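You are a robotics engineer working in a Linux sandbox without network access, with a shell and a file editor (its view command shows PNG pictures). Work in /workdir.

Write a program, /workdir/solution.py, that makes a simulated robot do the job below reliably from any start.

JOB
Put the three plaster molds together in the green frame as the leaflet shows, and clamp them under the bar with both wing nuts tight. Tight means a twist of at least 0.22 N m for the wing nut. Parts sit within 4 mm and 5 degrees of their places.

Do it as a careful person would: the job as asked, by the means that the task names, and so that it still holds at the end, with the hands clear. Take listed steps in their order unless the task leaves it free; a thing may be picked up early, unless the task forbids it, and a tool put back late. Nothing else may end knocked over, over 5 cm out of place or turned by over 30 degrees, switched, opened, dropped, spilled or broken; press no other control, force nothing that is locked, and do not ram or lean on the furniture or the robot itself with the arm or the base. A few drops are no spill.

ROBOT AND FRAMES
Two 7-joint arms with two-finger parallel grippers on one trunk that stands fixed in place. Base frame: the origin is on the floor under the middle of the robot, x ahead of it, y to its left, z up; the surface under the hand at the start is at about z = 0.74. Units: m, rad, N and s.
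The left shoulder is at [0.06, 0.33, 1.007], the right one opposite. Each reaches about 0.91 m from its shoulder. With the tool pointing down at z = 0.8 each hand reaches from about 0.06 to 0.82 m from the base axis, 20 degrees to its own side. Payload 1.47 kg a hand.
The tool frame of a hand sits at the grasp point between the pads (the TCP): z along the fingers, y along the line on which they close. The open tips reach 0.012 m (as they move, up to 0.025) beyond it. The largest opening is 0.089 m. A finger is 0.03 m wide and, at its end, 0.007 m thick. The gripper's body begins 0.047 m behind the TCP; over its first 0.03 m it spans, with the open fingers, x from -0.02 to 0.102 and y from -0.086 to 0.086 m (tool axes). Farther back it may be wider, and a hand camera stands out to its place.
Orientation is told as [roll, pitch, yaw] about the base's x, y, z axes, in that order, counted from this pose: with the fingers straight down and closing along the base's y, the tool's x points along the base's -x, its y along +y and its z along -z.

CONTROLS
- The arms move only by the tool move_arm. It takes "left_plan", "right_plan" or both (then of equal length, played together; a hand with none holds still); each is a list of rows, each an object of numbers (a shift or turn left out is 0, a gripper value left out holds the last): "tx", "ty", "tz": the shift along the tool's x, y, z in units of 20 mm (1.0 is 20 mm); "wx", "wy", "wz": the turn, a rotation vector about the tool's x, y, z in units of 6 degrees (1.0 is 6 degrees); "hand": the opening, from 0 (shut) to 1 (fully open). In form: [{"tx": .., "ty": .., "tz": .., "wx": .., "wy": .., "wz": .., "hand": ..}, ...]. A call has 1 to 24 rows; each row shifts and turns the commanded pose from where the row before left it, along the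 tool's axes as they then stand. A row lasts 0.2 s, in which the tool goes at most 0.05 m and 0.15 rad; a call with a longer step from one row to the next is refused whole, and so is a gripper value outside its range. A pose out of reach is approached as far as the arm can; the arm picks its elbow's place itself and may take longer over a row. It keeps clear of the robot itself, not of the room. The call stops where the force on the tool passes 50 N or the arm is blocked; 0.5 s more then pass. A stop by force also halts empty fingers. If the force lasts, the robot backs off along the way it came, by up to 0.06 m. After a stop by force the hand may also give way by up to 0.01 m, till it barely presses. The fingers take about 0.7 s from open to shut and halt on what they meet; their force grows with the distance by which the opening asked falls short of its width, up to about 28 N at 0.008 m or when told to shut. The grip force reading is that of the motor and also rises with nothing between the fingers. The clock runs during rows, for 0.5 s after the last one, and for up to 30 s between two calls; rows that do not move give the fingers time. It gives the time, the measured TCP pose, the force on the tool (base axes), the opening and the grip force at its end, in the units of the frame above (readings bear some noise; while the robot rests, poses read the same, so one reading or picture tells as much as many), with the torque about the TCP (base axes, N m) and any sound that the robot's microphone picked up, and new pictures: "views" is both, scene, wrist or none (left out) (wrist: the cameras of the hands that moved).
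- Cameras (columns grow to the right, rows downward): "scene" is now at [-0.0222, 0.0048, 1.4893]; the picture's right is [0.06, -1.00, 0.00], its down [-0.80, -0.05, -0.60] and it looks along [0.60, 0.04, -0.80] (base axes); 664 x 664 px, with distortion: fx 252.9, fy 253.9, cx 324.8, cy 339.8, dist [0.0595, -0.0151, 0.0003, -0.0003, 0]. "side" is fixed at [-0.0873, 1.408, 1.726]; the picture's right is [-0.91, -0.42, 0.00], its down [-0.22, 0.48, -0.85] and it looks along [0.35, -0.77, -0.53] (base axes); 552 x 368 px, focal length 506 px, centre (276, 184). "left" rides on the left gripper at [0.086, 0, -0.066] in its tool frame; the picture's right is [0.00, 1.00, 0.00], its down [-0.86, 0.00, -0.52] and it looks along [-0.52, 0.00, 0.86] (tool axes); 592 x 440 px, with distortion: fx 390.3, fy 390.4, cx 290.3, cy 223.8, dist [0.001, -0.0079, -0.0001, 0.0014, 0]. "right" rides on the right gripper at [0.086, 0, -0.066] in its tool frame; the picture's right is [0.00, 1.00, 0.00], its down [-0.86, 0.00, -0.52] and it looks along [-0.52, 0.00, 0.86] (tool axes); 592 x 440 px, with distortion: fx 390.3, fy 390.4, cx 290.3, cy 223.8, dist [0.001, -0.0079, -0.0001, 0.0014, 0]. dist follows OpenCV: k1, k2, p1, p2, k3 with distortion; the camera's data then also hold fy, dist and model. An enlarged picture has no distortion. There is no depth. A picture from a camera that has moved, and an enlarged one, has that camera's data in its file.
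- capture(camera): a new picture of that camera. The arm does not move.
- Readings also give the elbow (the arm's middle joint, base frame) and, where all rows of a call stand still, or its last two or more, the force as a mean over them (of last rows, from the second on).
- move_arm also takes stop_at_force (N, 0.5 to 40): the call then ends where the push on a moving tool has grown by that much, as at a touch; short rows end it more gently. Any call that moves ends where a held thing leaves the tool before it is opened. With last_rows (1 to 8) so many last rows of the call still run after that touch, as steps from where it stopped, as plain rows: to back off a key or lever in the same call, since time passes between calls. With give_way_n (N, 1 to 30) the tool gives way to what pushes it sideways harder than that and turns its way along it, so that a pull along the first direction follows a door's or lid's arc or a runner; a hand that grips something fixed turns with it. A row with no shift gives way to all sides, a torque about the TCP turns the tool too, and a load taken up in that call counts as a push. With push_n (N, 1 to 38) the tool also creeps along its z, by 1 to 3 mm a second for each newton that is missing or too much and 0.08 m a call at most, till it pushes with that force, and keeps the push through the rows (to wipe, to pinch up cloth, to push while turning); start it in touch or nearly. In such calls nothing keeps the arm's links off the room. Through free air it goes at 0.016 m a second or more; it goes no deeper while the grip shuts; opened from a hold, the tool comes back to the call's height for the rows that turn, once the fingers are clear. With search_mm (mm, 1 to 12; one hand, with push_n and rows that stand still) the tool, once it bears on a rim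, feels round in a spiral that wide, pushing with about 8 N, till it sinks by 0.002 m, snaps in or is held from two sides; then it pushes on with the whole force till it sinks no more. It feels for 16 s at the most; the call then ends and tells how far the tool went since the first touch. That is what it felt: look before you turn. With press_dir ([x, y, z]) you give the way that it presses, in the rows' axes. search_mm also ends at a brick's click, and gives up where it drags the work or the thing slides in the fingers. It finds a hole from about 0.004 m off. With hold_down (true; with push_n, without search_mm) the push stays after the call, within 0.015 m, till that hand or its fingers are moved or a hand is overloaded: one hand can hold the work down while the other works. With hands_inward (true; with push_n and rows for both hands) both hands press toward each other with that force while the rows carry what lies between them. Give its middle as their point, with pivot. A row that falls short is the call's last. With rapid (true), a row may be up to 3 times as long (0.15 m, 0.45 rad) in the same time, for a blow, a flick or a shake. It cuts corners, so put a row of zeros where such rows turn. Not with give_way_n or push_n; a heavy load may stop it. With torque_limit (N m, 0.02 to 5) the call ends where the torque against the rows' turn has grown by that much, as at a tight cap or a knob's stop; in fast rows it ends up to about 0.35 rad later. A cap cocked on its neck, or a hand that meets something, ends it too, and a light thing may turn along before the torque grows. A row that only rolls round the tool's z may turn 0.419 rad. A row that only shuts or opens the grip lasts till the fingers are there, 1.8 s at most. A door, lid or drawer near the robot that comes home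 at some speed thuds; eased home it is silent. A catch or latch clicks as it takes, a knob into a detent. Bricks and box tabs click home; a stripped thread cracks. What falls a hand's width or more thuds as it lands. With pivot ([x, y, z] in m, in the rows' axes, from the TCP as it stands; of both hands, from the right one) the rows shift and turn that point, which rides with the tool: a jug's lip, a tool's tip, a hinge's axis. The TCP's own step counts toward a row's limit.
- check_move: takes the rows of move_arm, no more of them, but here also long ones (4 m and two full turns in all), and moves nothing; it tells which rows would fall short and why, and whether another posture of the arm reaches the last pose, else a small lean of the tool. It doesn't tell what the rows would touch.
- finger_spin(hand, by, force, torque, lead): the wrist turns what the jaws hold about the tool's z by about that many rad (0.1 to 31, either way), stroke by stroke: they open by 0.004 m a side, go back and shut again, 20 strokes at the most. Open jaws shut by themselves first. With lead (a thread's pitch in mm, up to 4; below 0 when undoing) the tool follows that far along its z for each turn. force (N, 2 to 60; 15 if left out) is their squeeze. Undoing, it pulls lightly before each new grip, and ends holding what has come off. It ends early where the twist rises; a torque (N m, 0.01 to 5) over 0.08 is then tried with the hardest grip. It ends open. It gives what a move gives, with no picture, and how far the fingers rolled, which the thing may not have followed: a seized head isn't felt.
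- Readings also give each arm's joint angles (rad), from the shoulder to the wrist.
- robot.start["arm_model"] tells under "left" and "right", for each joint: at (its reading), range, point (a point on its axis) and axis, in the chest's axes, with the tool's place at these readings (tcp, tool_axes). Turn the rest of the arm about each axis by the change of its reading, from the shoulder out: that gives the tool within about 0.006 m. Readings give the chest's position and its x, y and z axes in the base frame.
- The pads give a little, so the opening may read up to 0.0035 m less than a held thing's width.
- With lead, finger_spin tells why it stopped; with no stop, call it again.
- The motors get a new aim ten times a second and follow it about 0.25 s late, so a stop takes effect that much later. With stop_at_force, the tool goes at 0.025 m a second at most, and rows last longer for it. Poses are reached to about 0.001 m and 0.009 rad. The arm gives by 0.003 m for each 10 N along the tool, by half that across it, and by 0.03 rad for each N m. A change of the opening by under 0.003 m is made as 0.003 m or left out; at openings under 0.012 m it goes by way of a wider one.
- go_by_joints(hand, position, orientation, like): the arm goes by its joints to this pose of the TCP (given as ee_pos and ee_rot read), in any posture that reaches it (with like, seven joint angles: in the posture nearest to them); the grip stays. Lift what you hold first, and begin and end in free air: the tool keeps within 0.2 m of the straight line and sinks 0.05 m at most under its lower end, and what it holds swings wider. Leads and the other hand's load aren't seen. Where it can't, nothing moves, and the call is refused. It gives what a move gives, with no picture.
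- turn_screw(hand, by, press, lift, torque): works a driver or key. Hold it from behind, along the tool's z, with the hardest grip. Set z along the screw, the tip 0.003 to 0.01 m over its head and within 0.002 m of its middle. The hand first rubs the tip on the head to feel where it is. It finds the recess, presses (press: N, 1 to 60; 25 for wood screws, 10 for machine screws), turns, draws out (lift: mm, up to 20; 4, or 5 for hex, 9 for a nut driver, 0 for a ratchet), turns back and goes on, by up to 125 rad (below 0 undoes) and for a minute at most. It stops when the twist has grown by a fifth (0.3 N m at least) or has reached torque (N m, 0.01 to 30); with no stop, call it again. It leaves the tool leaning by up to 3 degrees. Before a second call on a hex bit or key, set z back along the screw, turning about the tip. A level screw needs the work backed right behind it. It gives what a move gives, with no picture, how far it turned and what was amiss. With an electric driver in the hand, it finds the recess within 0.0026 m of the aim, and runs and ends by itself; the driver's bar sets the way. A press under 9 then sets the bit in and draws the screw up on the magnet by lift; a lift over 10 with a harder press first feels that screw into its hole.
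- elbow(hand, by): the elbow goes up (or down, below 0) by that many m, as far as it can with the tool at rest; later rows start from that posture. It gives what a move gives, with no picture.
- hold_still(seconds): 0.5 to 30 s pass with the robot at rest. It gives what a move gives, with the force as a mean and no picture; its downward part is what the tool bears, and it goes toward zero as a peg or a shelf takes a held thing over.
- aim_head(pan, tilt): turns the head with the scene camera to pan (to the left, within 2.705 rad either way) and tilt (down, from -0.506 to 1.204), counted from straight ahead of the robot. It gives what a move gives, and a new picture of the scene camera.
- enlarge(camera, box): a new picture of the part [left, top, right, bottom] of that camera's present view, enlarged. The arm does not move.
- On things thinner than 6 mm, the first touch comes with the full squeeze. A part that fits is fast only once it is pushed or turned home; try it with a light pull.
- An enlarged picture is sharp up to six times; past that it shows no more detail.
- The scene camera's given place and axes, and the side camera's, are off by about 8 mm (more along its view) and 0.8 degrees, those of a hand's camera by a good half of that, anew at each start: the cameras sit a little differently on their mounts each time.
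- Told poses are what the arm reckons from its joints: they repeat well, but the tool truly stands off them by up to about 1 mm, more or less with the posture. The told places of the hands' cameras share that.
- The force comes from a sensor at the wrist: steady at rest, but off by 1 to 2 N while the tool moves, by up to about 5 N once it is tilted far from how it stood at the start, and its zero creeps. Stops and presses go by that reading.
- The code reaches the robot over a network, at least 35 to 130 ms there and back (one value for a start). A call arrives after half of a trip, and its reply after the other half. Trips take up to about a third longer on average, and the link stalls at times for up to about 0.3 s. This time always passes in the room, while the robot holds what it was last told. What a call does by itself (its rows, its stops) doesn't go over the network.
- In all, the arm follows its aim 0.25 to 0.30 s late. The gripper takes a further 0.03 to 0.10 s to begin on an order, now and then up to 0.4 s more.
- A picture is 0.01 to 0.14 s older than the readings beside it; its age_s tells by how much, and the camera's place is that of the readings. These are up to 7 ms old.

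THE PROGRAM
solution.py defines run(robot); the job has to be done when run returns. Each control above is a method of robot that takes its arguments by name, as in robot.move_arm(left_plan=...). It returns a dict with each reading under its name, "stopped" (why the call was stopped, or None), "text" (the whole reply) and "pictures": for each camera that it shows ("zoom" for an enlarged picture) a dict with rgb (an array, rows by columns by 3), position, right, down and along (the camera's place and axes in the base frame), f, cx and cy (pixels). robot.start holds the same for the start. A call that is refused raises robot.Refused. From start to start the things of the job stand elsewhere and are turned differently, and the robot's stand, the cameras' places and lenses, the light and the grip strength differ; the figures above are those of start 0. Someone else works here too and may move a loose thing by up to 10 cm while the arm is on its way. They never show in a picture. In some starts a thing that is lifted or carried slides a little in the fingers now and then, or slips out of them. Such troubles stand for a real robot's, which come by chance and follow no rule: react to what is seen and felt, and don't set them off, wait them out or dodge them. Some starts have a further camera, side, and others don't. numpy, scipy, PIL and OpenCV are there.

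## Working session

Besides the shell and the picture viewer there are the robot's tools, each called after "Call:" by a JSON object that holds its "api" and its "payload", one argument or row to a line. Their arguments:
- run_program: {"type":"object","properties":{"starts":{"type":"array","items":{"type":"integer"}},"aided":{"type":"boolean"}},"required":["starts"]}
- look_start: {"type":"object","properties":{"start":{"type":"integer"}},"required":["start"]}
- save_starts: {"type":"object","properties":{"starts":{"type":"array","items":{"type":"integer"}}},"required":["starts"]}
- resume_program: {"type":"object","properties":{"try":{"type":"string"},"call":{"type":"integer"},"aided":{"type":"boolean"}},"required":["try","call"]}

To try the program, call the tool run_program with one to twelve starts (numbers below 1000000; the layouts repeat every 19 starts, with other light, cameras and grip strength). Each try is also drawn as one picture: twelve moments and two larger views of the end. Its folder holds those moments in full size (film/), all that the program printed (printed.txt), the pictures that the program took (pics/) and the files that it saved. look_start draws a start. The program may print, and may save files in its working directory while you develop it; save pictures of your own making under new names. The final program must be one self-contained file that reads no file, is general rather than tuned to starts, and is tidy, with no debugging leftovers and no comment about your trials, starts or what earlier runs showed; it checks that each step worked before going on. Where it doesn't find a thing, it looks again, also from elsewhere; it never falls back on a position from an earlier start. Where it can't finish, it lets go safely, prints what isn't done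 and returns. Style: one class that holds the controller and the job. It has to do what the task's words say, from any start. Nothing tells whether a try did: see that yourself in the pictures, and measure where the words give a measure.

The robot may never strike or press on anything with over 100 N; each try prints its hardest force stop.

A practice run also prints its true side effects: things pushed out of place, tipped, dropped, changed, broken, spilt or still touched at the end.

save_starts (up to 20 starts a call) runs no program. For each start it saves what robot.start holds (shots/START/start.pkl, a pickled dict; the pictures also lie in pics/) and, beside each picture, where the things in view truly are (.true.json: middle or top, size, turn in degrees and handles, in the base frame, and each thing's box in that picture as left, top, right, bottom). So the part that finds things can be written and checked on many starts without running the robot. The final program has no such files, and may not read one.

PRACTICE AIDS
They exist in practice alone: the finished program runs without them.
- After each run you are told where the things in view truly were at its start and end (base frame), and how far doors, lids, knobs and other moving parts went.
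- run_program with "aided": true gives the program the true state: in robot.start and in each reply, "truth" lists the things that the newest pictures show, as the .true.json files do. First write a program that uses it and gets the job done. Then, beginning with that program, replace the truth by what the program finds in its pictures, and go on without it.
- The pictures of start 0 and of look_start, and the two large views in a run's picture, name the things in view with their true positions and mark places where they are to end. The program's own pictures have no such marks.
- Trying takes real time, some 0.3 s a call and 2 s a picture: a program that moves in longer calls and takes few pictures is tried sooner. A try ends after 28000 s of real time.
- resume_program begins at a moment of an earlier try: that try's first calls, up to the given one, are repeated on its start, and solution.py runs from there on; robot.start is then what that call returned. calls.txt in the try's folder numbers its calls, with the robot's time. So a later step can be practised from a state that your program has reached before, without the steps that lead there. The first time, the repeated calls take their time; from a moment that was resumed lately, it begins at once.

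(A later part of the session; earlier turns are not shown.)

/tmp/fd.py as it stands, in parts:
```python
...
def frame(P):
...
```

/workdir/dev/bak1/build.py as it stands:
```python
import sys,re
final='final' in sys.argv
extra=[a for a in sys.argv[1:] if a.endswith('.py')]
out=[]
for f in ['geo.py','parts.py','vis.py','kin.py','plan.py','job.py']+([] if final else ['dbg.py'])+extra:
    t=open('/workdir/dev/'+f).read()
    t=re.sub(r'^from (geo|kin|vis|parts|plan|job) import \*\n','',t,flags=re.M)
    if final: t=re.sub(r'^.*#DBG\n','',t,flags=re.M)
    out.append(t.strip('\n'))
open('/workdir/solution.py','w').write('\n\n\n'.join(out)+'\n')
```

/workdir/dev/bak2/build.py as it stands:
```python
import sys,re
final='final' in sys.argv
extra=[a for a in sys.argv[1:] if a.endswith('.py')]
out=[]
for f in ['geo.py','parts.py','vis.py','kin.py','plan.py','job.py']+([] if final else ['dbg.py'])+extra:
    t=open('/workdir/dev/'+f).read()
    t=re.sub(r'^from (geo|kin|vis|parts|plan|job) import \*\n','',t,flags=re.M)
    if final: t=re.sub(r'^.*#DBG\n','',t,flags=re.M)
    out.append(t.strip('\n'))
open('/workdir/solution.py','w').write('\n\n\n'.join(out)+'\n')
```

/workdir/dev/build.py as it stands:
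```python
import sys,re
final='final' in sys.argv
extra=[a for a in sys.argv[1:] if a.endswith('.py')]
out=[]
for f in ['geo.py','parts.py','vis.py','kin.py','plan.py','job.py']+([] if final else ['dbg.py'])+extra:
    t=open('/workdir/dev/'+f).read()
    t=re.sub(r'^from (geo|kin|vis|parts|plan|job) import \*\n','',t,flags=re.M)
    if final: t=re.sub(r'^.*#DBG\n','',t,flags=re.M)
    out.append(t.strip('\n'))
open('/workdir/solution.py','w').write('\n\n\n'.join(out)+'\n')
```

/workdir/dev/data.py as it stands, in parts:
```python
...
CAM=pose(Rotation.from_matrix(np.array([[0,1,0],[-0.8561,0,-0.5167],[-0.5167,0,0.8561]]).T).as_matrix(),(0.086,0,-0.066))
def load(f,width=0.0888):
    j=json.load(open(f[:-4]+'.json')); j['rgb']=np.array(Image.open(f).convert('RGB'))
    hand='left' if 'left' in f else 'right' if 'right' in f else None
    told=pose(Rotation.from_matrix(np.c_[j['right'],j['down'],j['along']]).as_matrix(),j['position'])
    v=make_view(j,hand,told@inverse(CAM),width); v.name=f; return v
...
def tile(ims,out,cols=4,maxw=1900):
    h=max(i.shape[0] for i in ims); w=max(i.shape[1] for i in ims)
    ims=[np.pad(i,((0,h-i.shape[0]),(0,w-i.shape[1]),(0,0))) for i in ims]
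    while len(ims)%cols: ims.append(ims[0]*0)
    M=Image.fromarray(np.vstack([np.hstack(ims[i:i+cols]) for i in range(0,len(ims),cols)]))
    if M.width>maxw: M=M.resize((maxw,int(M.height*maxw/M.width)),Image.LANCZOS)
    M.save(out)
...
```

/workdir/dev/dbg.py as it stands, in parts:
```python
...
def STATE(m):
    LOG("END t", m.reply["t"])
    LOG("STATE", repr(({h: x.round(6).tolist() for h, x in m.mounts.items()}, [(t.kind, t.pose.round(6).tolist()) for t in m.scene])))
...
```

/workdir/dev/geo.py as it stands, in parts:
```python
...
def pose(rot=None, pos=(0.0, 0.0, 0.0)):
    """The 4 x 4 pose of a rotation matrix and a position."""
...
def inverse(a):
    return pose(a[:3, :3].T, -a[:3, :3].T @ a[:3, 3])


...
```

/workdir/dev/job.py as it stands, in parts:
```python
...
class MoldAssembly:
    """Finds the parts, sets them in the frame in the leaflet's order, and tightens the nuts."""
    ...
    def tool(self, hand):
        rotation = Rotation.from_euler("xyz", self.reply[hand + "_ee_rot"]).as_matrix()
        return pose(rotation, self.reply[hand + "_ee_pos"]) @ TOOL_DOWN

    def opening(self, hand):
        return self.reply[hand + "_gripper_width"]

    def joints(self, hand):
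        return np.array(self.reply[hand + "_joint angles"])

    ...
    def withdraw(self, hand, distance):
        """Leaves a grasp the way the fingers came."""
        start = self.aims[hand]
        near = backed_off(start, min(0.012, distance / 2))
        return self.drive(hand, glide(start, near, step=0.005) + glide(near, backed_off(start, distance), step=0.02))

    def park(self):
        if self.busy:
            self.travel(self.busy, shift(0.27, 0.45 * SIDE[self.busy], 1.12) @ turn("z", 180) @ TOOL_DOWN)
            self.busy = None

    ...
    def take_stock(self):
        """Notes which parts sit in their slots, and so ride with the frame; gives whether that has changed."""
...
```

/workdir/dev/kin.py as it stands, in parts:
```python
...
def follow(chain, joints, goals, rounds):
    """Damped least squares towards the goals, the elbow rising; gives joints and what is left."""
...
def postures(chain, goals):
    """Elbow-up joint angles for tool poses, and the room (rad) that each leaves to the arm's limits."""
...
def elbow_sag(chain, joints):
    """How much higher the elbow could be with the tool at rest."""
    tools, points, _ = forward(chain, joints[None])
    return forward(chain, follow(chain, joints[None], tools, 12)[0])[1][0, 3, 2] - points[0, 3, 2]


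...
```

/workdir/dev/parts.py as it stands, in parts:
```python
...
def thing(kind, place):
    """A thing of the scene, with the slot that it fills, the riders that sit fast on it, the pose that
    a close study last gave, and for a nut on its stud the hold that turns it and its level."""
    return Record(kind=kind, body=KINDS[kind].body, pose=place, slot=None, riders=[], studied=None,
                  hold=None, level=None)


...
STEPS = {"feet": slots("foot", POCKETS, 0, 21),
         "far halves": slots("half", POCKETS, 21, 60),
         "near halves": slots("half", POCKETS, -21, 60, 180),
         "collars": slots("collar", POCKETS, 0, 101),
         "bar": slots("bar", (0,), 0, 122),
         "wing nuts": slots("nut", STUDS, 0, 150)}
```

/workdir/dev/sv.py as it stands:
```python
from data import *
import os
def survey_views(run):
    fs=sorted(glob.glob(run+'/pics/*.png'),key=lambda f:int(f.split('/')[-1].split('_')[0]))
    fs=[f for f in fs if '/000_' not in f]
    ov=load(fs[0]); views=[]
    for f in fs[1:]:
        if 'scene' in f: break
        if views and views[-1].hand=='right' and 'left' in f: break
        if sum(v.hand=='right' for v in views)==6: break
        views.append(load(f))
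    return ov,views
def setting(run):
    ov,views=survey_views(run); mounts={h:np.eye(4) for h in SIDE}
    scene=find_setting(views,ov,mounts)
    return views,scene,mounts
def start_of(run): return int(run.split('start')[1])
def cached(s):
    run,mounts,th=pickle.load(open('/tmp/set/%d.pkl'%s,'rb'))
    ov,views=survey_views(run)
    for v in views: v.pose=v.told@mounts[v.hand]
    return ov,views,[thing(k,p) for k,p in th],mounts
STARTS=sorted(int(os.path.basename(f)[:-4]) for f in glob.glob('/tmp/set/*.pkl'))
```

View /workdir/runs/047_start163/film.png

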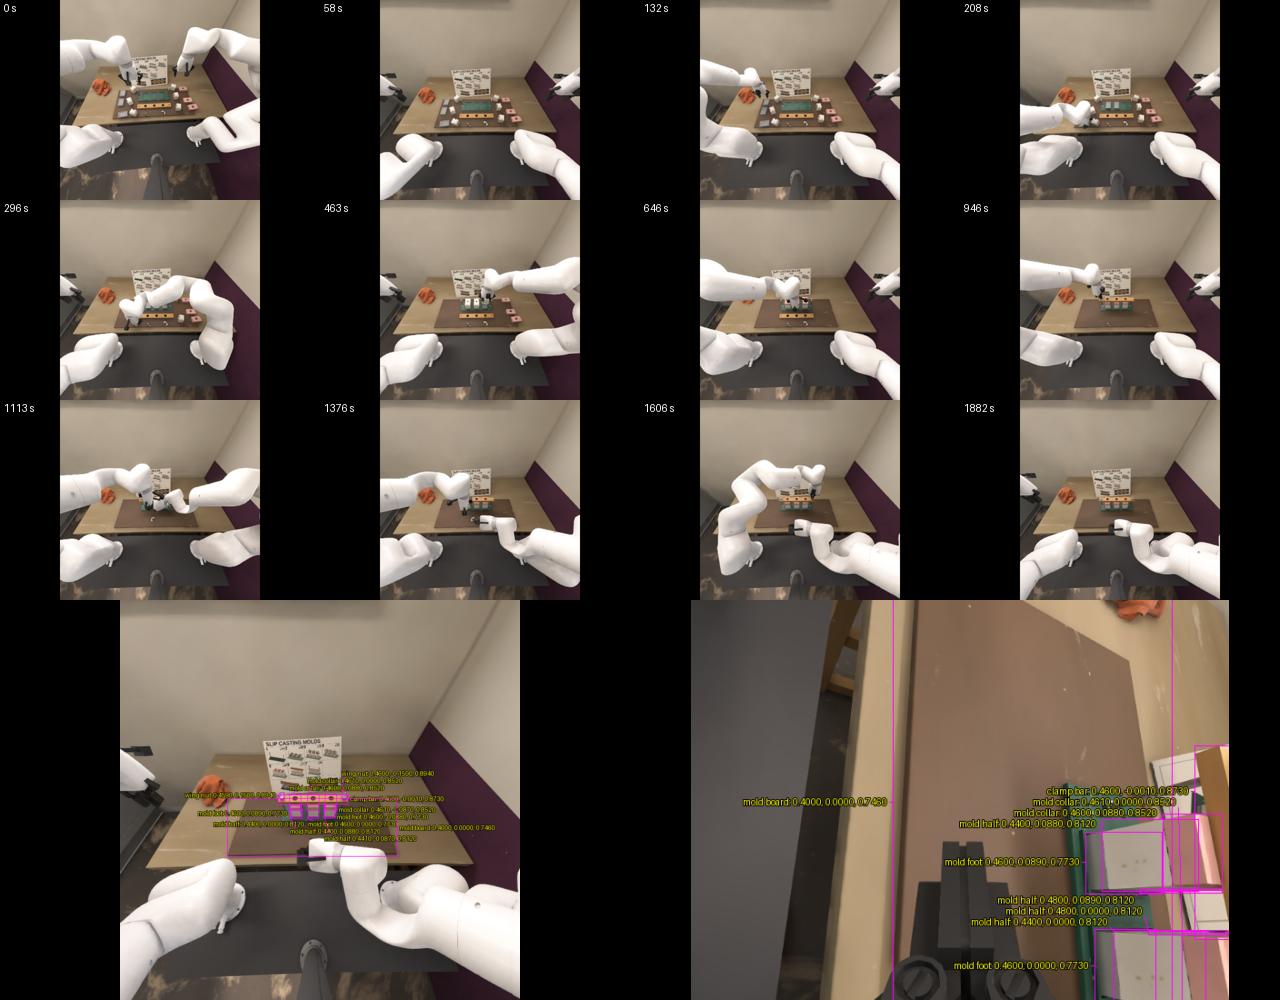

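```bash
cd /workdir/runs/047_start163; awk '{print $4,$5,$6}' calls.txt | sort | uniq -c | sort -rn | head; sed -n 360,372p calls.txt; ls pics/*.png | sed 's/pics\///;s/.png//' | tail -n +62 | tr '\n' ' '; echo; sed -n 22,147p /workdir/dev/job.py
```

```text
    674 move_arm  
    123 capture  
     30 hold_still  
     23 elbow  
      1 aim_head  
360 891.0 s capture
361 896.1 s move_arm
362 897.3 s elbow
363 897.4 s capture
364 902.1 s move_arm
365 902.2 s capture
366 908.4 s move_arm
367 913.0 s move_arm
368 914.4 s elbow
369 920.0 s move_arm
370 922.6 s move_arm
371 922.7 s capture
372 927.3 s move_arm
318_left 324_left 330_left 334_left 341_left 346_left 354_right 363_right 367_right 369_right 376_left 383_left 385_left 391_left 394_left 406_right 410_right 412_right 418_left 425_left 481_left 487_right 494_right 499_right 502_right 518_left 520_left 529_left 531_left 542_left 544_left 551_left 556_left 558_left 563_left 567_left 569_left 578_left 582_left 584_left 590_left 600_left 602_left 610_left 612_left 621_left 624_left 633_left 635_left 637_left 643_left 646_left 648_left 657_left 659_left 663_left 671_left 676_left 680_left 687_left 742_left 746_left 776_left 802_left 843_left 877_left 893_left 
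    def __init__(self, robot):
        self.robot, self.reply = robot, robot.start
        chest = pose(np.array(self.reply["chest axes"]).T, self.reply["chest position"])
        self.chains = {hand: arm_chain(self.reply["arm_model"][hand], chest) for hand in SIDE}
        self.aims = {hand: self.tool(hand) for hand in SIDE}
        self.mounts = {hand: np.eye(4) for hand in SIDE}
        self.scene, self.clutter, self.frame, self.board, self.anchor = [], [], None, None, None
        self.busy, self.load, self.misses, self.seen = None, None, [], 0

    # ------------------------------------------------------------ moving

    def tool(self, hand):
        rotation = Rotation.from_euler("xyz", self.reply[hand + "_ee_rot"]).as_matrix()
        return pose(rotation, self.reply[hand + "_ee_pos"]) @ TOOL_DOWN

    def opening(self, hand):
        return self.reply[hand + "_gripper_width"]

    def joints(self, hand):
        return np.array(self.reply[hand + "_joint angles"])

    def site(self, *left_out):
        return make_site(but(self.scene, *left_out) + self.clutter, self.misses)

    def send(self, hand, rows, **options):
        """Plays rows; gives whether nothing stopped them."""
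        self.reply = self.robot.move_arm(**{hand + "_plan": rows}, **options)
        if self.reply["stopped"]:
            LOG("  stop", self.reply["stopped"].split(";")[0].replace("the force on the tool changed by as much as was asked", "force"), np.round(self.reply[hand + "_contact_force"], 1), np.round(self.reply[hand + "_ft_torque"], 3))  #DBG
            self.aims[hand] = self.tool(hand)
        return not self.reply["stopped"]

    def drive(self, hand, poses, **options):
        """Moves through the poses; gives whether the hand came to the last one."""
        for leg in (poses[first:first + 23] for first in range(0, len(poses), 23)):
            if not self.send(hand, rows_of(self.aims[hand], leg) + [{}], **options):
                return False
            distance, angle = apart(self.tool(hand), leg[-1])
            if distance > 0.002 or angle > 0.8: LOG("  off", round(distance * 1000, 1), round(angle, 2))  #DBG
            if distance > 0.005 or angle > 2:
                self.aims[hand] = self.tool(hand)
                return False
            self.aims[hand] = leg[-1]
        share = 0.5 if distance < 0.003 and angle < 1 else 1.0
        self.aims[hand] = nudged(poses[-1], share * offset_of(self.tool(hand), poses[-1]))
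        return True

    def poise(self, hand, goal):
        """Takes a short step, and corrects it until the hand stands exactly over the goal."""
        for _ in range(3):
            if not self.feel(hand, goal, slow=0.0) or np.hypot(*(self.tool(hand) - goal)[:2, 3]) < 0.6 * MM:
                break

    def feel(self, hand, goal, force=6.0, slow=0.008):
        """Moves straight to the goal, gently over the last stretch; gives whether it met nothing."""
        way = goal[:3, 3] - self.aims[hand][:3, 3]
        near = shift(*-unit(way) * min(slow, np.linalg.norm(way))) @ goal
        poses = glide(self.aims[hand], near) + (glide(near, goal, step=0.0015) if slow else [])
        return self.drive(hand, poses, stop_at_force=force)

    def grip(self, hand, width):
        self.send(hand, [{"hand": float(np.clip(width / FULL_OPENING, 0, 1))}])

    def envelope(self, hand):
        """Points, in the tool's frame, on the hand and on what it holds."""
        points = hand_skin(round(self.opening(hand), 3))
        if self.load is None:
            return points
        return np.r_[points, moved(self.load.seat, self.load.item.body.points)]

    def raise_elbow(self, hand):
        """Keeps the elbow up, clear of the walls and in the posture that moves are planned for."""
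        sag = elbow_sag(self.chains[hand], self.joints(hand))
        if sag > 0.006:
            before = self.joints(hand), self.tool(hand), self.reply["t"], self.reply[hand + "_elbow"]  #DBG
            self.reply = self.robot.elbow(hand=hand, by=float(sag + 0.02))
            LOG("  elbow", hand, round(sag, 3), round(elbow_sag(self.chains[hand], self.joints(hand)), 3), np.degrees(before[0]).round(), np.degrees(self.joints(hand)).round(), np.round(before[3], 2), np.round(apart(before[1], self.tool(hand)), 4), round(self.reply["t"] - before[2], 1), self.reply["stopped"])  #DBG

    def travel(self, hand, goal, close=False):
        """Goes to a pose over whatever lies between: well over it, or close and feeling its way."""
        if self.busy not in (None, hand):
            self.park()
        self.busy, site = hand, self.site(*[self.load.item] if self.load else [])
        top, margin = (site.tight, 0.002) if close else (np.maximum(site.wide, 65), 0.02)
        for _ in range(3):
            poses = passage(top, margin, self.chains[hand], self.joints(hand), self.aims[hand], goal,
                            self.envelope(hand))
            arrived = self.drive(hand, poses, **{"stop_at_force": 8} if close else {})
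            if self.reply["stopped"]:
                break
            if not close:
                self.raise_elbow(hand)
            if arrived:
                return True
            LOG("  short", np.degrees(self.joints(hand)).round(), np.degrees(postures(self.chains[hand], goal[None])[0][0]).round(), goal[:3, 3].round(3), goal[:3, 2].round(2), self.reply["text"][:300].replace("\n", " "))  #DBG
        return False

    def above(self, hand, tool, margin):
        """The tool pose, kept in reach and raised till the hand and its load are a margin clear of everything."""
        site = self.site(*[self.load.item] if self.load else [])
        for _ in range(3):
            tool = within_reach(self.chains[hand], tool)
            tool = shift(z=max(0.0, depth_in(site.easy, carried(tool, self.envelope(hand))) + margin)) @ tool
        return tool

    def withdraw(self, hand, distance):
        """Leaves a grasp the way the fingers came."""
        start = self.aims[hand]
        near = backed_off(start, min(0.012, distance / 2))
        return self.drive(hand, glide(start, near, step=0.005) + glide(near, backed_off(start, distance), step=0.02))

    def park(self):
        if self.busy:
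            self.travel(self.busy, shift(0.27, 0.45 * SIDE[self.busy], 1.12) @ turn("z", 180) @ TOOL_DOWN)
            self.busy = None

    # ------------------------------------------------------------ looking

    def view(self, hand):
        picture = self.robot.capture(camera=hand)["pictures"][hand]
        view = make_view(picture, hand, self.tool(hand), self.opening(hand))
        view.pose = view.told @ self.mounts[hand]
        if self.load:
            self.load.item.pose = self.tool(hand) @ self.load.seat
        return view
```

```bash
cd /workdir/runs/047_start163; sed -n 478,545p calls.txt | tr '\n' ';'; echo; cd /workdir/dev; cat > /tmp/f1.py <<'E'
from sv import *
run='/workdir/runs/047_start163/pics/'
names='487_right 494_right 499_right 502_right 518_left 520_left 529_left 531_left'.split()
for n in names:
    v=load(run+n+'.png'); t=v.told@inverse(CAM); print(n,t[:3,3].round(3),'z',t[:3,2],'x',t[:3,0])
ims=[np.array(Image.open(run+n+'.png').convert('RGB')) for n in names]
tile(ims,'/tmp/m2.png',4)
E
./py /tmp/f1.py; ls /workdir/runs/047_start163/film; cat kin.py
```

```text
478 1153.3 s capture;479 1157.9 s move_arm;480 1158.0 s capture;481 1165.5 s move_arm;482 1167.9 s move_arm;483 1169.1 s move_arm;484 1170.4 s move_arm;485 1171.4 s move_arm;486 1173.3 s move_arm;487 1176.9 s move_arm;488 1177.9 s elbow;489 1179.7 s move_arm;490 1179.8 s capture;491 1184.5 s move_arm;492 1184.6 s capture;493 1190.2 s move_arm;494 1195.8 s move_arm;495 1198.1 s move_arm;496 1199.1 s move_arm;497 1201.7 s move_arm;498 1203.5 s move_arm;499 1203.6 s capture;500 1208.5 s move_arm;501 1209.7 s elbow;502 1211.6 s move_arm;503 1213.4 s move_arm;504 1213.5 s capture;505 1218.2 s move_arm;506 1218.3 s capture;507 1224.5 s move_arm;508 1229.9 s move_arm;509 1230.9 s move_arm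;510 1234.7 s move_arm;511 1234.8 s capture;512 1239.7 s move_arm;513 1241.0 s elbow;514 1241.1 s capture;515 1245.8 s move_arm;516 1245.9 s capture;517 1251.2 s move_arm;518 1253.8 s move_arm;519 1255.1 s move_arm;520 1256.3 s move_arm;521 1257.6 s move_arm;522 1263.1 s move_arm;523 1265.4 s move_arm;524 1267.2 s move_arm;525 1267.3 s capture;526 1272.4 s move_arm;527 1273.6 s elbow;528 1275.4 s move_arm;529 1275.5 s capture;530 1280.2 s move_arm;531 1280.2 s capture;532 1286.5 s move_arm;533 1292.1 s move_arm;534 1295.0 s move_arm;535 1296.8 s move_arm;536 1298.6 s move_arm;537 1298.7 s capture;538 1302.6 s move_arm;539 1304.9 s move_arm;540 1306.7 s move_arm;541 1309.0 s move_arm;542 1310.2 s move_arm;543 1312.4 s move_arm;544 1317.4 s move_arm;545 1318.9 s elbow;
487_right [0.26 0.07 0.86] z [ 0.01 -0.01 -1.  ] x [-0.68  0.73 -0.02]
494_right [0.31 0.07 0.81] z [ 0.   -0.38 -0.92] x [-0.    0.92 -0.38]
499_right [0.3  0.08 0.86] z [ 0.   -0.38 -0.92] x [-0.    0.92 -0.38]
502_right [0.31 0.01 0.84] z [-0.04  0.67 -0.74] x [-0.04  0.74  0.67]
518_left [0.27 0.07 0.98] z [ 0.49 -0.   -0.87] x [0.87 0.   0.49]
520_left [0.29 0.12 0.97] z [-0.01  0.1  -0.99] x [-0.17  0.98  0.1 ]
529_left [0.28 0.04 0.98] z [ 0.49 -0.   -0.87] x [0.87 0.01 0.49]
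531_left [0.3  0.1  0.97] z [-0.02  0.1  -0.99] x [-0.18  0.98  0.11]
00_0s.png
01_58s.png
02_132s.png
03_208s.png
04_296s.png
05_463s.png
06_646s.png
07_946s.png
08_1113s.png
09_1376s.png
10_1606s.png
11_1882s.png
from geo import *
# ---------------------------------------------------------------- arms

TOOL_DOWN = turn("y", 180)
SIDE = {"left": 1, "right": -1}
REACH = 0.633


def arm_chain(model, chest):
    """An arm's joint screws and tool pose in the base frame."""
    axes = unit(np.array(model["axis"])) @ chest[:3, :3].T
    tool = pose(Rotation.from_matrix(np.array(model["tool_axes"]).T).as_matrix(), model["tcp"])
    return Record(at=np.array(model["at"]), limits=np.array(model["range"]), axes=axes,
                  cross=np.array([np.cross(np.eye(3), a) for a in axes]),
                  points=moved(chest, np.array(model["point"])), tool=chest @ tool,
                  wrist=moved(inverse(tool), np.array(model["point"][4])),
                  sense=np.sign(np.dot(model["axis"][6], tool[:3, 2])))


def forward(chain, joints):
    """Tool poses, joint points and Jacobians for a batch of joint angles."""
    angle = (joints - chain.at)[..., None, None]
    spins = np.eye(3) + np.sin(angle) * chain.cross + (1 - np.cos(angle)) * (chain.cross @ chain.cross)
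    links = np.tile(np.eye(4), (len(joints), 7, 1, 1))
    links[..., :3, :3] = spins
    links[..., :3, 3] = chain.points - np.einsum("bjik,jk->bji", spins, chain.points)
    for j in range(1, 7):
        links[:, j] = links[:, j - 1] @ links[:, j]
    axes = np.einsum("bjik,jk->bji", links[..., :3, :3], chain.axes)
    points = np.einsum("bjik,jk->bji", links[..., :3, :3], chain.points) + links[..., :3, 3]
    tools = links[:, 6] @ chain.tool
    jacobians = np.concatenate([np.cross(axes, tools[:, None, :3, 3] - points), axes], axis=2)
    return tools, points, jacobians.transpose(0, 2, 1)


def follow(chain, joints, goals, rounds):
    """Damped least squares towards the goals, the elbow rising; gives joints and what is left."""
    for _ in range(rounds + 1):
        tools, points, jac = forward(chain, joints)
        spin = Rotation.from_matrix(goals[:, :3, :3] @ tools[:, :3, :3].transpose(0, 2, 1)).as_rotvec()
        error = np.c_[goals[:, :3, 3] - tools[:, :3, 3], spin]
        rise = np.zeros_like(joints)
        rise[:, :3] = np.cross(jac[:, 3:, :3].transpose(0, 2, 1), points[:, 3:4] - points[:, :3])[..., 2]
        pull = error - np.einsum("bij,bj->bi", jac, rise)
        pull = np.linalg.solve(jac @ jac.transpose(0, 2, 1) + 1e-4 * np.eye(6), pull[..., None])
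        step = rise + (jac.transpose(0, 2, 1) @ pull)[..., 0]
        joints = joints + step / np.maximum(1.0, np.abs(step).max(1, keepdims=True) / 0.4)
    return joints, np.linalg.norm(error * (1, 1, 1, 0.2, 0.2, 0.2), axis=1)


def postures(chain, goals):
    """Elbow-up joint angles for tool poses, and the room (rad) that each leaves to the arm's limits."""
    out = goals[:, :3, 3] - 0.25 * goals[:, :3, 2] - chain.points[0]
    joints = np.tile([0.0, 0.1, 0.0, 1.9, 0.0, 1.1, 0.0], (len(goals), 1))
    joints[:, 0] = np.arctan2(out[:, 1], out[:, 0]) * np.sign(chain.axes[0, 2])
    spin = forward(chain, joints)[0][:, :3, :3].transpose(0, 2, 1) @ goals[:, :3, :3]
    joints[:, 6] = chain.sense * np.arctan2(spin[:, 1, 0] - spin[:, 0, 1], spin[:, 0, 0] + spin[:, 1, 1])
    joints, error = follow(chain, joints, goals, 14)
    joints = (joints + np.pi) % (2 * np.pi) - np.pi
    room = np.minimum(joints - chain.limits[:, 0], chain.limits[:, 1] - joints) - (0, 0, 0, 0.1, 0.5, 0, 0.25)
    room[:, [3, 5]] = np.minimum(room[:, [3, 5]], joints[:, [3, 5]] - (0.85, 0.15))
    return joints, np.where(error < 0.003, room.min(1), -1.0)


def within_reach(chain, tools):
    """The tool poses, drawn level towards the shoulder where they would stretch the arm."""
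    tools = np.array(tools)
    for _ in range(4):
        inward = chain.points[0] - tools[..., :3, 3]
        x, y, z = np.einsum("...ji,...j->i...", tools[..., :3, :3], inward)
        stretch = np.hypot(np.hypot(x, y) - np.hypot(*chain.wrist[:2]), z - chain.wrist[2])
        tools[..., :3, 3] += np.maximum(stretch - REACH, 0)[..., None] * unit(inward * (1, 1, 0))
    return tools


def glide(start, goal, step=0.045, swing=0.14):
    """Poses from start to goal: straight, tipping the shortest way while rolling about the tool."""
    za, zb = start[:3, 2], goal[:3, 2]
    tip = unit(np.cross(za, zb)) * np.arccos(np.clip(za @ zb, -1, 1))
    rest = (Rotation.from_rotvec(tip).as_matrix() @ start[:3, :3]).T @ goal[:3, :3]
    roll, way = np.arctan2(rest[1, 0], rest[0, 0]), goal[:3, 3] - start[:3, 3]
    count = int(max(np.linalg.norm(way) / step, np.hypot(np.linalg.norm(tip), roll) / swing)) + 1
    return [pose(Rotation.from_rotvec(s * tip).as_matrix() @ start[:3, :3], start[:3, 3] + s * way)
            @ turn("z", np.degrees(s * roll)) for s in np.arange(1, count + 1) / count]


def route(chain, joints, start, goal, step):
    """Poses from start to goal as the arm passes them when its joints turn evenly, the elbow up."""
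    first, (last, room) = follow(chain, joints[None], start[None], 8)[0], postures(chain, goal[None])

    def way(count):
        tools = forward(chain, np.linspace(first[0], last[0], count + 1))[0]
        errors = np.linspace(offset_of(start, tools[0]), offset_of(goal, tools[-1]), count + 1)
        return [nudged(tool, error) for tool, error in zip(tools, errors)]

    if room[0] < -0.5:
        return [start] + glide(start, goal, step)
    marks = way(8)
    longest = (np.array([apart(a, b) for a, b in zip(marks, marks[1:])]) / (step, 7.8)).max()
    return way(int(8 * longest) + 1)


def elbow_sag(chain, joints):
    """How much higher the elbow could be with the tool at rest."""
    tools, points, _ = forward(chain, joints[None])
    return forward(chain, follow(chain, joints[None], tools, 12)[0])[1][0, 3, 2] - points[0, 3, 2]


def rows_of(start, poses):
    """The rows of move_arm that lead from start through the poses."""
    scale = np.repeat([0.02, np.radians(6)], 3)
    steps = [to_twist(inverse(a) @ b) / scale for a, b in zip([start] + poses[:-1], poses)]
    return [dict(zip(("tx", "ty", "tz", "wx", "wy", "wz"), map(float, step))) for step in steps]
```

View /tmp/m2.png

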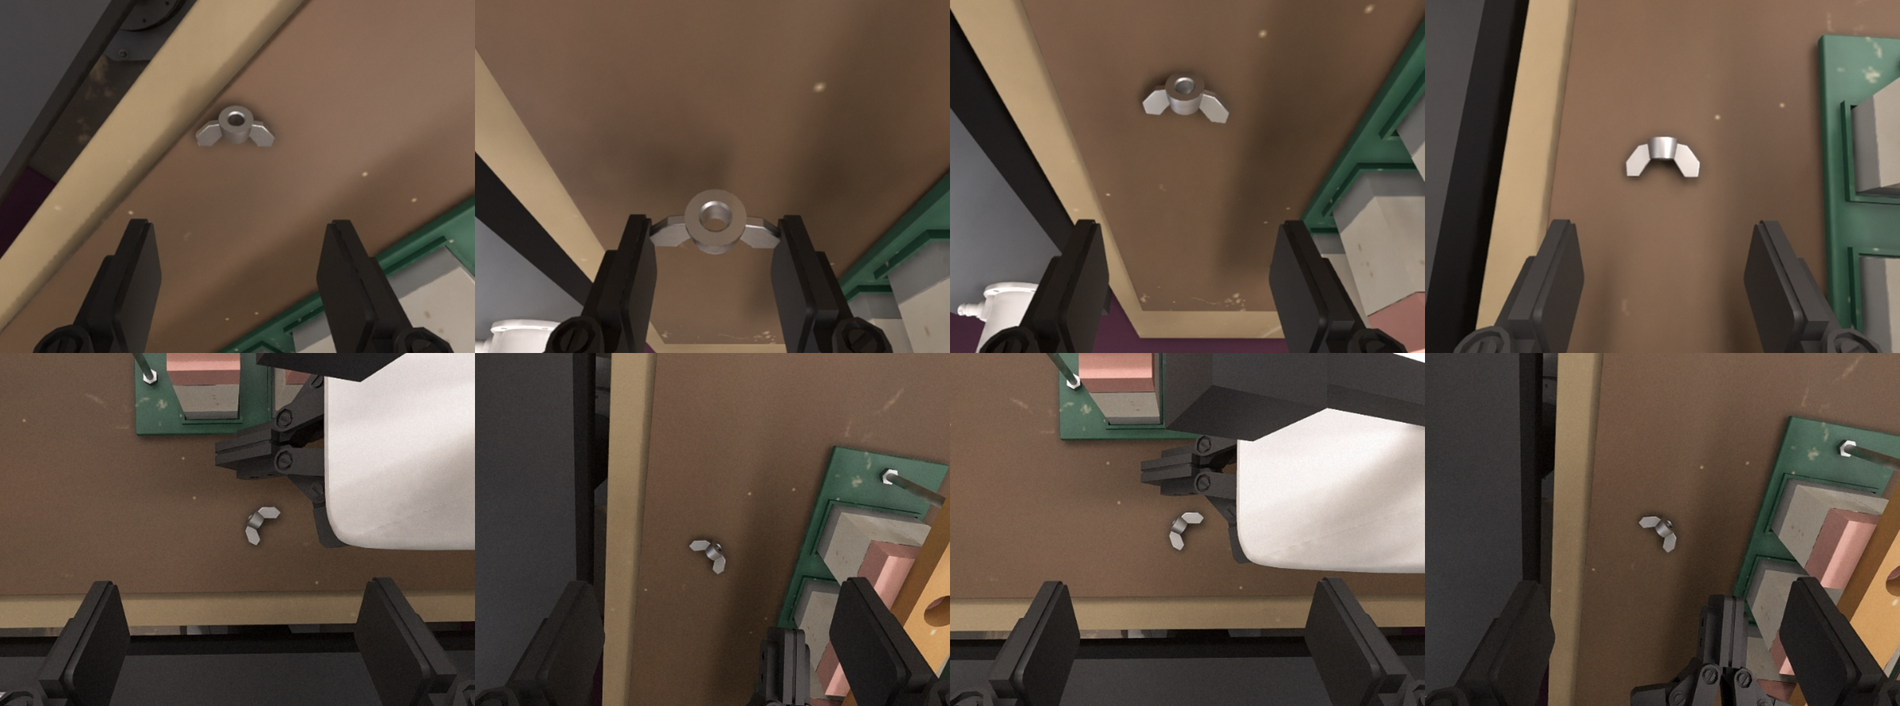

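```bash
cd /workdir/runs/047_start163; cat pics/502_right.json | head -c 700; echo; python - <<'E'
import glob,re
pics=sorted((int(f.split('/')[-1][:3]),f.split('_')[-1][:-4]) for f in glob.glob('pics/*.png') if '000_' not in f)
calls=[l.split() for l in open('calls.txt')]
caps=[c for c in calls if c[3] in('capture','aim_head')]
print(len(pics),len(caps))
for p,c in zip(pics,caps):
    if 480<p[0]<690: print(p,c[0],c[1],end='; ')
E
echo; sed -n 448,480p calls.txt | tr '\n' ';'; echo; sed -n '/^def passage/,/^def [a-z_]*(/p' /workdir/dev/plan.py; sed -n '/^def holds_at/,/^def [a-z_]*(/p' /workdir/dev/plan.py
```

```text
{"position": [0.3074, 0.029, 0.9499], "right": [0.9982, 0.061, -0.0041], "down": [0.0589, -0.979, -0.1954], "along": [-0.0159, 0.1948, -0.9808], "f": 390.3, "cx": 290.3, "cy": 223.8, "fy": 390.4, "dist": [0.001, -0.0079, -0.0001, 0.0014, 0], "model": "radial", "age_s": 0.036}
124 124
(481, 'left') 432 1034.9; (487, 'right') 437 1056.1; (494, 'right') 444 1072.2; (499, 'right') 449 1081.1; (502, 'right') 452 1090.3; (518, 'left') 467 1123.5; (520, 'left') 469 1128.2; (529, 'left') 478 1153.3; (531, 'left') 480 1158.0; (542, 'left') 490 1179.8; (544, 'left') 492 1184.6; (551, 'left') 499 1203.6; (556, 'left') 504 1213.5; (558, 'left') 506 1218.3; (563, 'left') 511 1234.8; (567, 'left') 514 1241.1; (569, 'left') 516 1245.9; (578, 'left') 525 1267.3; (582, 'left') 529 1275.5; (584, 'left') 531 1280.2; (590, 'left') 537 1298.7; (600, 'left') 546 1319.0; (602, 'left') 548 1323.7; (610, 'left') 556 1346.8; (612, 'left') 558 1351.6; (621, 'left') 567 1371.6; (624, 'left') 569 1376.4; (633, 'left') 578 1400.2; (635, 'left') 580 1405.1; (637, 'left') 582 1409.8; (643, 'left') 588 1427.3; (646, 'left') 591 1433.5; (648, 'left') 593 1438.2; (657, 'left') 601 1456.7;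 (659, 'left') 603 1461.4; (663, 'left') 607 1475.8; (671, 'left') 615 1496.3; (676, 'left') 620 1506.5; (680, 'left') 624 1515.8; (687, 'left') 630 1531.0; 
448 1081.0 s move_arm;449 1081.1 s capture;450 1085.3 s move_arm;451 1090.2 s move_arm;452 1090.3 s capture;453 1095.2 s move_arm;454 1099.2 s move_arm;455 1100.2 s move_arm;456 1101.7 s move_arm;457 1103.0 s move_arm;458 1105.1 s move_arm;459 1106.6 s move_arm;460 1108.3 s move_arm;461 1113.0 s move_arm;462 1114.2 s move_arm;463 1115.4 s move_arm;464 1120.0 s move_arm;465 1121.5 s elbow;466 1123.4 s move_arm;467 1123.5 s capture;468 1128.1 s move_arm;469 1128.2 s capture;470 1137.0 s move_arm;471 1141.0 s move_arm;472 1142.2 s move_arm;473 1145.3 s move_arm;474 1146.5 s move_arm;475 1147.7 s move_arm;476 1151.3 s move_arm;477 1153.2 s move_arm;478 1153.3 s capture;479 1157.9 s move_arm;480 1158.0 s capture;
def passage(top, margin, chain, joints, start, goal, points):
    """The poses that lead the hand's points from start to goal, a margin over a relief."""
    level = np.array(route(chain, joints, start, goal, min(0.03, 5 * margin)))
    for _ in range(3):
        level[:, :2, 3] = within_reach(chain, arched(top, margin, level, points))[:, :2, 3]
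    arch = arched(top, margin, level, points)
    marks = [start, arch[0], *arch, arch[-1], goal]
    return [step for a, b in zip(marks, marks[1:]) for step in glide(a, b, swing=0.145)]


# ---------------------------------------------------------------- grasps

def grasp_pose(axis, side, angle, anchor, across, past, width):
def holds_at(site, chains, place, holds):
    """The holds that work on a thing at a place, with the effort added to their costs, best first."""
    costs = effort(site, chains, place @ np.array([hold.tool for hold in holds]), holds) if holds else []
    found = [Record(**dict(vars(hold), cost=hold.cost + cost, origin=hold))
             for hold, cost in zip(holds, costs) if cost < np.inf]
    return sorted(found, key=lambda hold: hold.cost)


def by_either_hand(grasps):
```

```bash
cd /workdir/dev; cat > /tmp/f2.py <<'E'
from sv import *
run='/workdir/runs/047_start163'
views,sc,mounts=setting(run)
open('/workdir/dev/warm_test.py','w').write(f'''
def warm(robot):
    m = MoldAssembly(robot)
    m.mounts = {{h: np.array(x) for h, x in { {h:x.round(6).tolist() for h,x in mounts.items()}!r}.items()}}
    m.scene = [thing(k, np.array(p)) for k, p in {[(t.kind,t.pose.round(6).tolist()) for t in sc[:3]]!r}]
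    m.frame, m.board = m.scene[:2]; m.anchor = m.frame.pose
    m.scene += [thing(k, m.frame.pose @ s) for k, pl in STEPS.values() if k != "nut" for s in pl]
    m.take_stock()
    return m
def tell(m, tag, hand="right"):
    t = m.tool(hand)
    print(tag, "t", m.reply["t"], t[:3, 3].round(3), "z", t[:3, 2].round(2), "x", t[:3, 0].round(2), "q", np.degrees(m.joints(hand)).round(), "elbow", m.reply[hand + "_elbow"], "F", m.reply[hand + "_contact_force"], "stopped", m.reply.get("stopped"))
    print("    planned q", np.degrees(postures(m.chains[hand], t[None])[0][0]).round(), postures(m.chains[hand], t[None])[1].round(2), "sag", round(elbow_sag(m.chains[hand], m.joints(hand)), 3), "follow", np.degrees(follow(m.chains[hand], m.joints(hand)[None], t[None], 8)[0][0]).round())
''')
E
./py /tmp/f2.py; cp warm_test.py warm163.py; cat >> warm_test.py <<'E'
def run(robot):
    import pickle
    print(sorted(robot.start))
    m = warm(robot); m.busy = "right"
    print(np.degrees(m.chains["right"].limits).round())
    pickle.dump((robot.start["arm_model"], robot.start["chest axes"], robot.start["chest position"]), open("arm.pkl", "wb"))
    tell(m, "start"); print(m.reply["text"][:500])
    m.withdraw("right", 0.06); tell(m, "withdrawn")
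    m.park(); tell(m, "parked"); print(m.reply["text"][:700])
    STATE(m)
E
python build.py warm_test.py; cat dbg.py
```

```text
_log = open("log.txt", "w")
_n = [0]
def LOG(*a): print(*a, file=_log, flush=True)
def show(t, rated=True):
    r = getattr(t, "rating", None) if rated else None
    return "%s %s yaw %.1f tilt %.1f" % (t.kind, (t.pose[:3, 3] * 1000).round(1).tolist(), heading(t.pose), np.degrees(np.arccos(np.clip(t.pose[2, 2], -1, 1)))) + (" R%.2f/%.2f/%.2f" % (r.edges, r.colour, r.length) if r else "")
def SAVE(view, scene):
    import pickle
    _n[0] += 1
    im = np.clip(view.image, 0, 255).astype(np.uint8).copy()
    for t in scene:
        for u in edges_in(view, t, scene)[1]:
            cv2.circle(im, (int(u[0] * 16), int(u[1] * 16)), 12, (255, 0, 0), -1, cv2.LINE_AA, 4)
    cv2.imwrite("g%03d.jpg" % _n[0], im[..., ::-1], [1, 88])
    pickle.dump((view.told, view.pose, view.fingers[0].pose, [(t.kind, t.pose) for t in scene]), open("g%03d.pkl" % _n[0], "wb"))
    LOG("  saved g%03d" % _n[0])
def STATE(m):
    LOG("END t", m.reply["t"])
    LOG("STATE", repr(({h: x.round(6).tolist() for h, x in m.mounts.items()}, [(t.kind, t.pose.round(6).tolist()) for t in m.scene])))
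np.set_printoptions(suppress=True, linewidth=200)
```

Call:
{"api": "resume_program", "payload": {
  "try": "047_start163",
  "call": 458
}}

```text
start 163: the program ran to its end; ended at 1115 s after 3 calls; force stops 0; side effects: none; picture: runs/048_start163/film.png
truly, at the start (base frame, m): mold foot middle [0.515, 0.335, 0.763], turned -90.0 degrees; mold half middle [0.543, 0.219, 0.785], turned 142.0 degrees; mold half middle [0.551, -0.223, 0.785], turned 67.0 degrees; mold collar middle [0.538, -0.337, 0.764], turned 0.0 degrees; mold foot middle [0.4, 0.335, 0.763], turned -90.0 degrees; mold half middle [0.393, 0.242, 0.785], turned -154.0 degrees; mold half middle [0.433, -0.231, 0.785], turned -175.0 degrees; mold collar middle [0.385, -0.352, 0.764], turned 1.0 degrees; mold foot middle [0.266, 0.295, 0.763], turned -173.0 degrees; mold half middle [0.268, 0.193, 0.785], turned 71.0 degrees; mold half middle [0.3, -0.23, 0.785], turned 168.0 degrees; mold collar middle [0.303, -0.383, 0.764], turned 6.0 degrees; clamp bar middle [0.34, 0.0, 0.761], turned -90.0 degrees; wing nut middle [0.254, 0.075, 0.759], turned 43.0 degrees; wing nut middle [0.268, -0.088, 0.759], turned -136.0 degrees; mold frame middle [0.46, 0.0, 0.821], turned -90.0 degrees
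truly, at the end (base frame, m): mold foot middle [0.46, 0.0, 0.773], turned -90.0 degrees; mold half middle [0.441, 0.0, 0.812], turned 90.0 degrees; mold half middle [0.48, 0.089, 0.812], turned -90.0 degrees; mold collar middle [0.461, -0.087, 0.853], turned -90.0 degrees; mold foot middle [0.46, 0.089, 0.773], turned -90.0 degrees; mold half middle [0.441, 0.089, 0.812], turned 90.0 degrees; mold half middle [0.481, -0.087, 0.812], turned -90.0 degrees; mold collar middle [0.461, 0.088, 0.853], turned -90.0 degrees; mold foot middle [0.461, -0.087, 0.773], turned 90.0 degrees; mold half middle [0.481, 0.001, 0.812], turned -90.0 degrees; mold half middle [0.441, -0.087, 0.812], turned 90.0 degrees; mold collar middle [0.461, 0.001, 0.853], turned 90.0 degrees; clamp bar middle [0.46, -0.001, 0.874], turned -90.0 degrees; wing nut middle [0.285, 0.033, 0.76], turned -39.0 degrees; wing nut middle [0.459, 0.15, 0.896], turned -115.0 degrees
ht_contact_force', 'right_ee_pos', 'right_ee_rot', 'right_elbow', 'right_ft_torque', 'right_grasp_force', 'right_gripper_width', 'right_joint angles', 'stopped', 't', 'text']
[[-175.  175.]
 [-116.  118.]
 [-175.  175.]
 [  -3.  181.]
 [-175.  175.]
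 [ -95.  178.]
 [-175.  175.]]
start t 1105.1 [0.305 0.066 0.853] z [-0.04  0.72 -0.69] x [-0.03  0.69  0.72] q [  25.    1.   27.  145.   98.   28. -130.] elbow [0.0991, -0.2859, 1.2989] F [-1.5, -0.1, -0.2] stopped None
    planned q [  54.    1.   -2.  145.   98.   28. -129.] [0.35] sag 0.0 follow [  25.    1.   27.  145.   98.   28. -129.]
t: 1105.1
left_ee_pos: [0.2697, 0.4499, 1.1197]
left_ee_rot: [-0.002, -0.002, 3.141]
left_contact_force: [0.9, 0.6, 0.8]
left_ft_torque: [-0.11, 0.13, 0.01]
left_gripper_width: 0.02
left_grasp_force: 0.0
left_joint angles: [-0.269, -0.784, -0.138, 2.236, -0.101, 1.686, -0.379]
left_elbow: [-0.106, 0.2921, 1.251]
right_ee_pos: [0.3051, 0.066, 0.8533]
right_ee_rot: [-0.005, 0.808, -1.529]
right_contact_force: [-1.5, -0.1, -0.2]
right_ft_torque: [0.0, -0.16, -0.14]
right_gripper_width: 0.0124
right
withdrawn t 1106.9 [0.306 0.066 0.914] z [-0.03  0.72 -0.69] x [-0.03  0.69  0.72] q [  25.  -10.   27.  146.   85.   32. -112.] elbow [0.0481, -0.3098, 1.304] F [-1.3, 0.1, -0.1] stopped stopped in row 7 (right hand): the held thing left the tool; the commanded pose is now the measured one
    planned q [  57.   -9.   -5.  146.   82.   28. -111.] [0.33] sag 0.0 follow [  26.   -9.   26.  146.   84.   32. -112.]
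parked t 1114.9 [ 0.27  -0.45   1.119] z [-0.  0. -1.] x [ 1.  0. -0.] q [-31. -44.   0. 128.   0.  96. -30.] elbow [-0.0829, -0.2451, 1.2531] F [0.2, -0.3, -0.3] stopped None
    planned q [-30. -44.  -0. 128.   0.  96. -30.] [0.82] sag 0.0 follow [-30. -44.   0. 128.   0.  96. -30.]
t: 1114.9
left_ee_pos: [0.2696, 0.4499, 1.1197]
left_ee_rot: [-0.002, -0.002, 3.141]
left_contact_force: [0.7, 1.1, 0.7]
left_mean force: [0.69, 0.95, 0.67]
left_ft_torque: [-0.17, 0.1, 0.0]
left_gripper_width: 0.02
left_grasp_force: 0.1
left_joint angles: [-0.269, -0.784, -0.138, 2.236, -0.101, 1.686, -0.379]
left_elbow: [-0.106, 0.2921, 1.251]
right_ee_pos: [0.2696, -0.4501, 1.119]
right_ee_rot: [-0.002, 0.0, 3.142]
right_contact_force: [0.2, -0.3, -0.3]
right_mean force: [-0.25, -0.41, -0.33]
right_ft_torque: [0.06, 0.03, 0.0]
right_gripper_width: 0.0
right_grasp_force: 16.4
right_joint angles: [-0.534, -0.773, 0.007, 2.239, 0.005, 1.676, -0.529]
right_elbow: [-0.0829, -0.2451, 1.2531]
ri
```

```bash
cd /workdir/dev; cp warm163.py warm_test.py; cat >> warm_test.py <<'E'
def run(robot):
    m = warm(robot); m.busy = "right"
    tell(m, "start"); tell(m, "left", "left"); print(m.opening("right"))
E
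python build.py warm_test.py
```

```text
(no output)
```

Call:
{"api": "resume_program", "payload": {
  "try": "047_start163",
  "call": 459
}}

```text
start 163: the program ran to its end; ended at 1107 s after 0 calls; force stops 0; side effects: mold nut is still touched; picture: runs/049_start163/film.png
truly, at the start (base frame, m): mold foot middle [0.515, 0.335, 0.763], turned -90.0 degrees; mold half middle [0.543, 0.219, 0.785], turned 142.0 degrees; mold half middle [0.551, -0.223, 0.785], turned 67.0 degrees; mold collar middle [0.538, -0.337, 0.764], turned 0.0 degrees; mold foot middle [0.4, 0.335, 0.763], turned -90.0 degrees; mold half middle [0.393, 0.242, 0.785], turned -154.0 degrees; mold half middle [0.433, -0.231, 0.785], turned -175.0 degrees; mold collar middle [0.385, -0.352, 0.764], turned 1.0 degrees; mold foot middle [0.266, 0.295, 0.763], turned -173.0 degrees; mold half middle [0.268, 0.193, 0.785], turned 71.0 degrees; mold half middle [0.3, -0.23, 0.785], turned 168.0 degrees; mold collar middle [0.303, -0.383, 0.764], turned 6.0 degrees; clamp bar middle [0.34, 0.0, 0.761], turned -90.0 degrees; wing nut middle [0.254, 0.075, 0.759], turned 43.0 degrees; wing nut middle [0.268, -0.088, 0.759], turned -136.0 degrees; mold frame middle [0.46, 0.0, 0.821], turned -90.0 degrees
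truly, at the end (base frame, m): mold foot middle [0.46, 0.0, 0.773], turned -90.0 degrees; mold half middle [0.48, 0.089, 0.812], turned -90.0 degrees; mold collar middle [0.461, -0.087, 0.853], turned -90.0 degrees; mold foot middle [0.46, 0.089, 0.773], turned -90.0 degrees; mold half middle [0.441, 0.089, 0.812], turned 90.0 degrees; mold half middle [0.481, -0.087, 0.812], turned -90.0 degrees; mold collar middle [0.461, 0.088, 0.853], turned -90.0 degrees; mold foot middle [0.461, -0.087, 0.773], turned 90.0 degrees; mold half middle [0.481, 0.001, 0.812], turned -90.0 degrees; mold collar middle [0.461, 0.001, 0.853], turned 90.0 degrees; clamp bar middle [0.46, -0.001, 0.874], turned -90.0 degrees; wing nut middle [0.293, 0.087, 0.829], turned -24.0 degrees; wing nut middle [0.459, 0.15, 0.896], turned -115.0 degrees; mold board middle [0.4, 0.0, 0.746], turned -90.0 degrees; mold frame middle [0.46, 0.0, 0.821], turned -90.0 degrees; mold leaflet middle [0.713, 0.045, 0.873], turned -83.0 degrees
start t 1106.6 [0.305 0.066 0.853] z [-0.04  0.72 -0.69] x [-0.03  0.69  0.72] q [  25.    1.   27.  145.   98.   28. -130.] elbow [0.099, -0.2862, 1.2989] F [-1.3, -0.1, -0.2] stopped None
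    planned q [  54.    1.   -2.  145.   98.   28. -129.] [0.35] sag 0.0 follow [  25.    1.   27.  145.   98.   28. -129.]
left t 1106.6 [0.27 0.45 1.12] z [-0.  0. -1.] x [ 1. -0. -0.] q [-15. -45.  -8. 128.  -6.  97. -22.] elbow [-0.106, 0.2919, 1.251] F [0.8, 0.7, 0.8] stopped None
    planned q [-30. -44.   0. 128.  -0.  96. -30.] [0.82] sag 0.002 follow [-20. -45.  -5. 128.  -4.  96. -24.]
0.0124
```

Call:
{"api": "resume_program", "payload": {
  "try": "047_start163",
  "call": 461
}}

```text
start 163: the program ran to its end; ended at 1113 s after 0 calls; force stops 0; side effects: none; picture: runs/050_start163/film.png
truly, at the start (base frame, m): mold foot middle [0.515, 0.335, 0.763], turned -90.0 degrees; mold half middle [0.543, 0.219, 0.785], turned 142.0 degrees; mold half middle [0.551, -0.223, 0.785], turned 67.0 degrees; mold collar middle [0.538, -0.337, 0.764], turned 0.0 degrees; mold foot middle [0.4, 0.335, 0.763], turned -90.0 degrees; mold half middle [0.393, 0.242, 0.785], turned -154.0 degrees; mold half middle [0.433, -0.231, 0.785], turned -175.0 degrees; mold collar middle [0.385, -0.352, 0.764], turned 1.0 degrees; mold foot middle [0.266, 0.295, 0.763], turned -173.0 degrees; mold half middle [0.268, 0.193, 0.785], turned 71.0 degrees; mold half middle [0.3, -0.23, 0.785], turned 168.0 degrees; mold collar middle [0.303, -0.383, 0.764], turned 6.0 degrees; clamp bar middle [0.34, 0.0, 0.761], turned -90.0 degrees; wing nut middle [0.254, 0.075, 0.759], turned 43.0 degrees; wing nut middle [0.268, -0.088, 0.759], turned -136.0 degrees; mold frame middle [0.46, 0.0, 0.821], turned -90.0 degrees
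truly, at the end (base frame, m): mold foot middle [0.46, 0.0, 0.773], turned -90.0 degrees; mold half middle [0.441, 0.0, 0.812], turned 90.0 degrees; mold half middle [0.48, 0.089, 0.812], turned -90.0 degrees; mold collar middle [0.461, -0.087, 0.853], turned -90.0 degrees; mold foot middle [0.46, 0.089, 0.773], turned -90.0 degrees; mold half middle [0.441, 0.089, 0.812], turned 90.0 degrees; mold half middle [0.481, -0.087, 0.812], turned -90.0 degrees; mold collar middle [0.461, 0.088, 0.853], turned -90.0 degrees; mold foot middle [0.461, -0.087, 0.773], turned 90.0 degrees; mold half middle [0.481, 0.001, 0.812], turned -90.0 degrees; mold collar middle [0.461, 0.001, 0.853], turned 90.0 degrees; clamp bar middle [0.46, -0.001, 0.874], turned -90.0 degrees; wing nut middle [0.296, 0.041, 0.76], turned -39.0 degrees; wing nut middle [0.459, 0.15, 0.896], turned -115.0 degrees; mold board middle [0.4, 0.0, 0.746], turned -90.0 degrees; mold frame middle [0.46, 0.0, 0.821], turned -90.0 degrees
start t 1112.7 [0.325 0.061 0.888] z [-0.03  0.74 -0.68] x [-0.01  0.68  0.74] q [  23.   -3.   25.  144.   89.   32. -120.] elbow [0.0791, -0.2979, 1.3019] F [-1.5, -0.1, 0.1] stopped None
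    planned q [  51.   -3.   -3.  144.   89.   31. -120.] [0.38] sag 0.0 follow [  23.   -3.   25.  144.   89.   32. -120.]
left t 1112.7 [0.327 0.058 0.996] z [-0.01 -0.04 -1.  ] x [-0.11 -0.99  0.04] q [ 26. -20.  17. 132.   8.  67. -58.] elbow [0.006, 0.3401, 1.299] F [0.5, 0.4, 0.6] stopped None
    planned q [ 44. -19.   0. 132.   2.  66. -53.] [0.76] sag 0.001 follow [ 28. -20.  14. 132.   8.  67. -57.]
0.0
```

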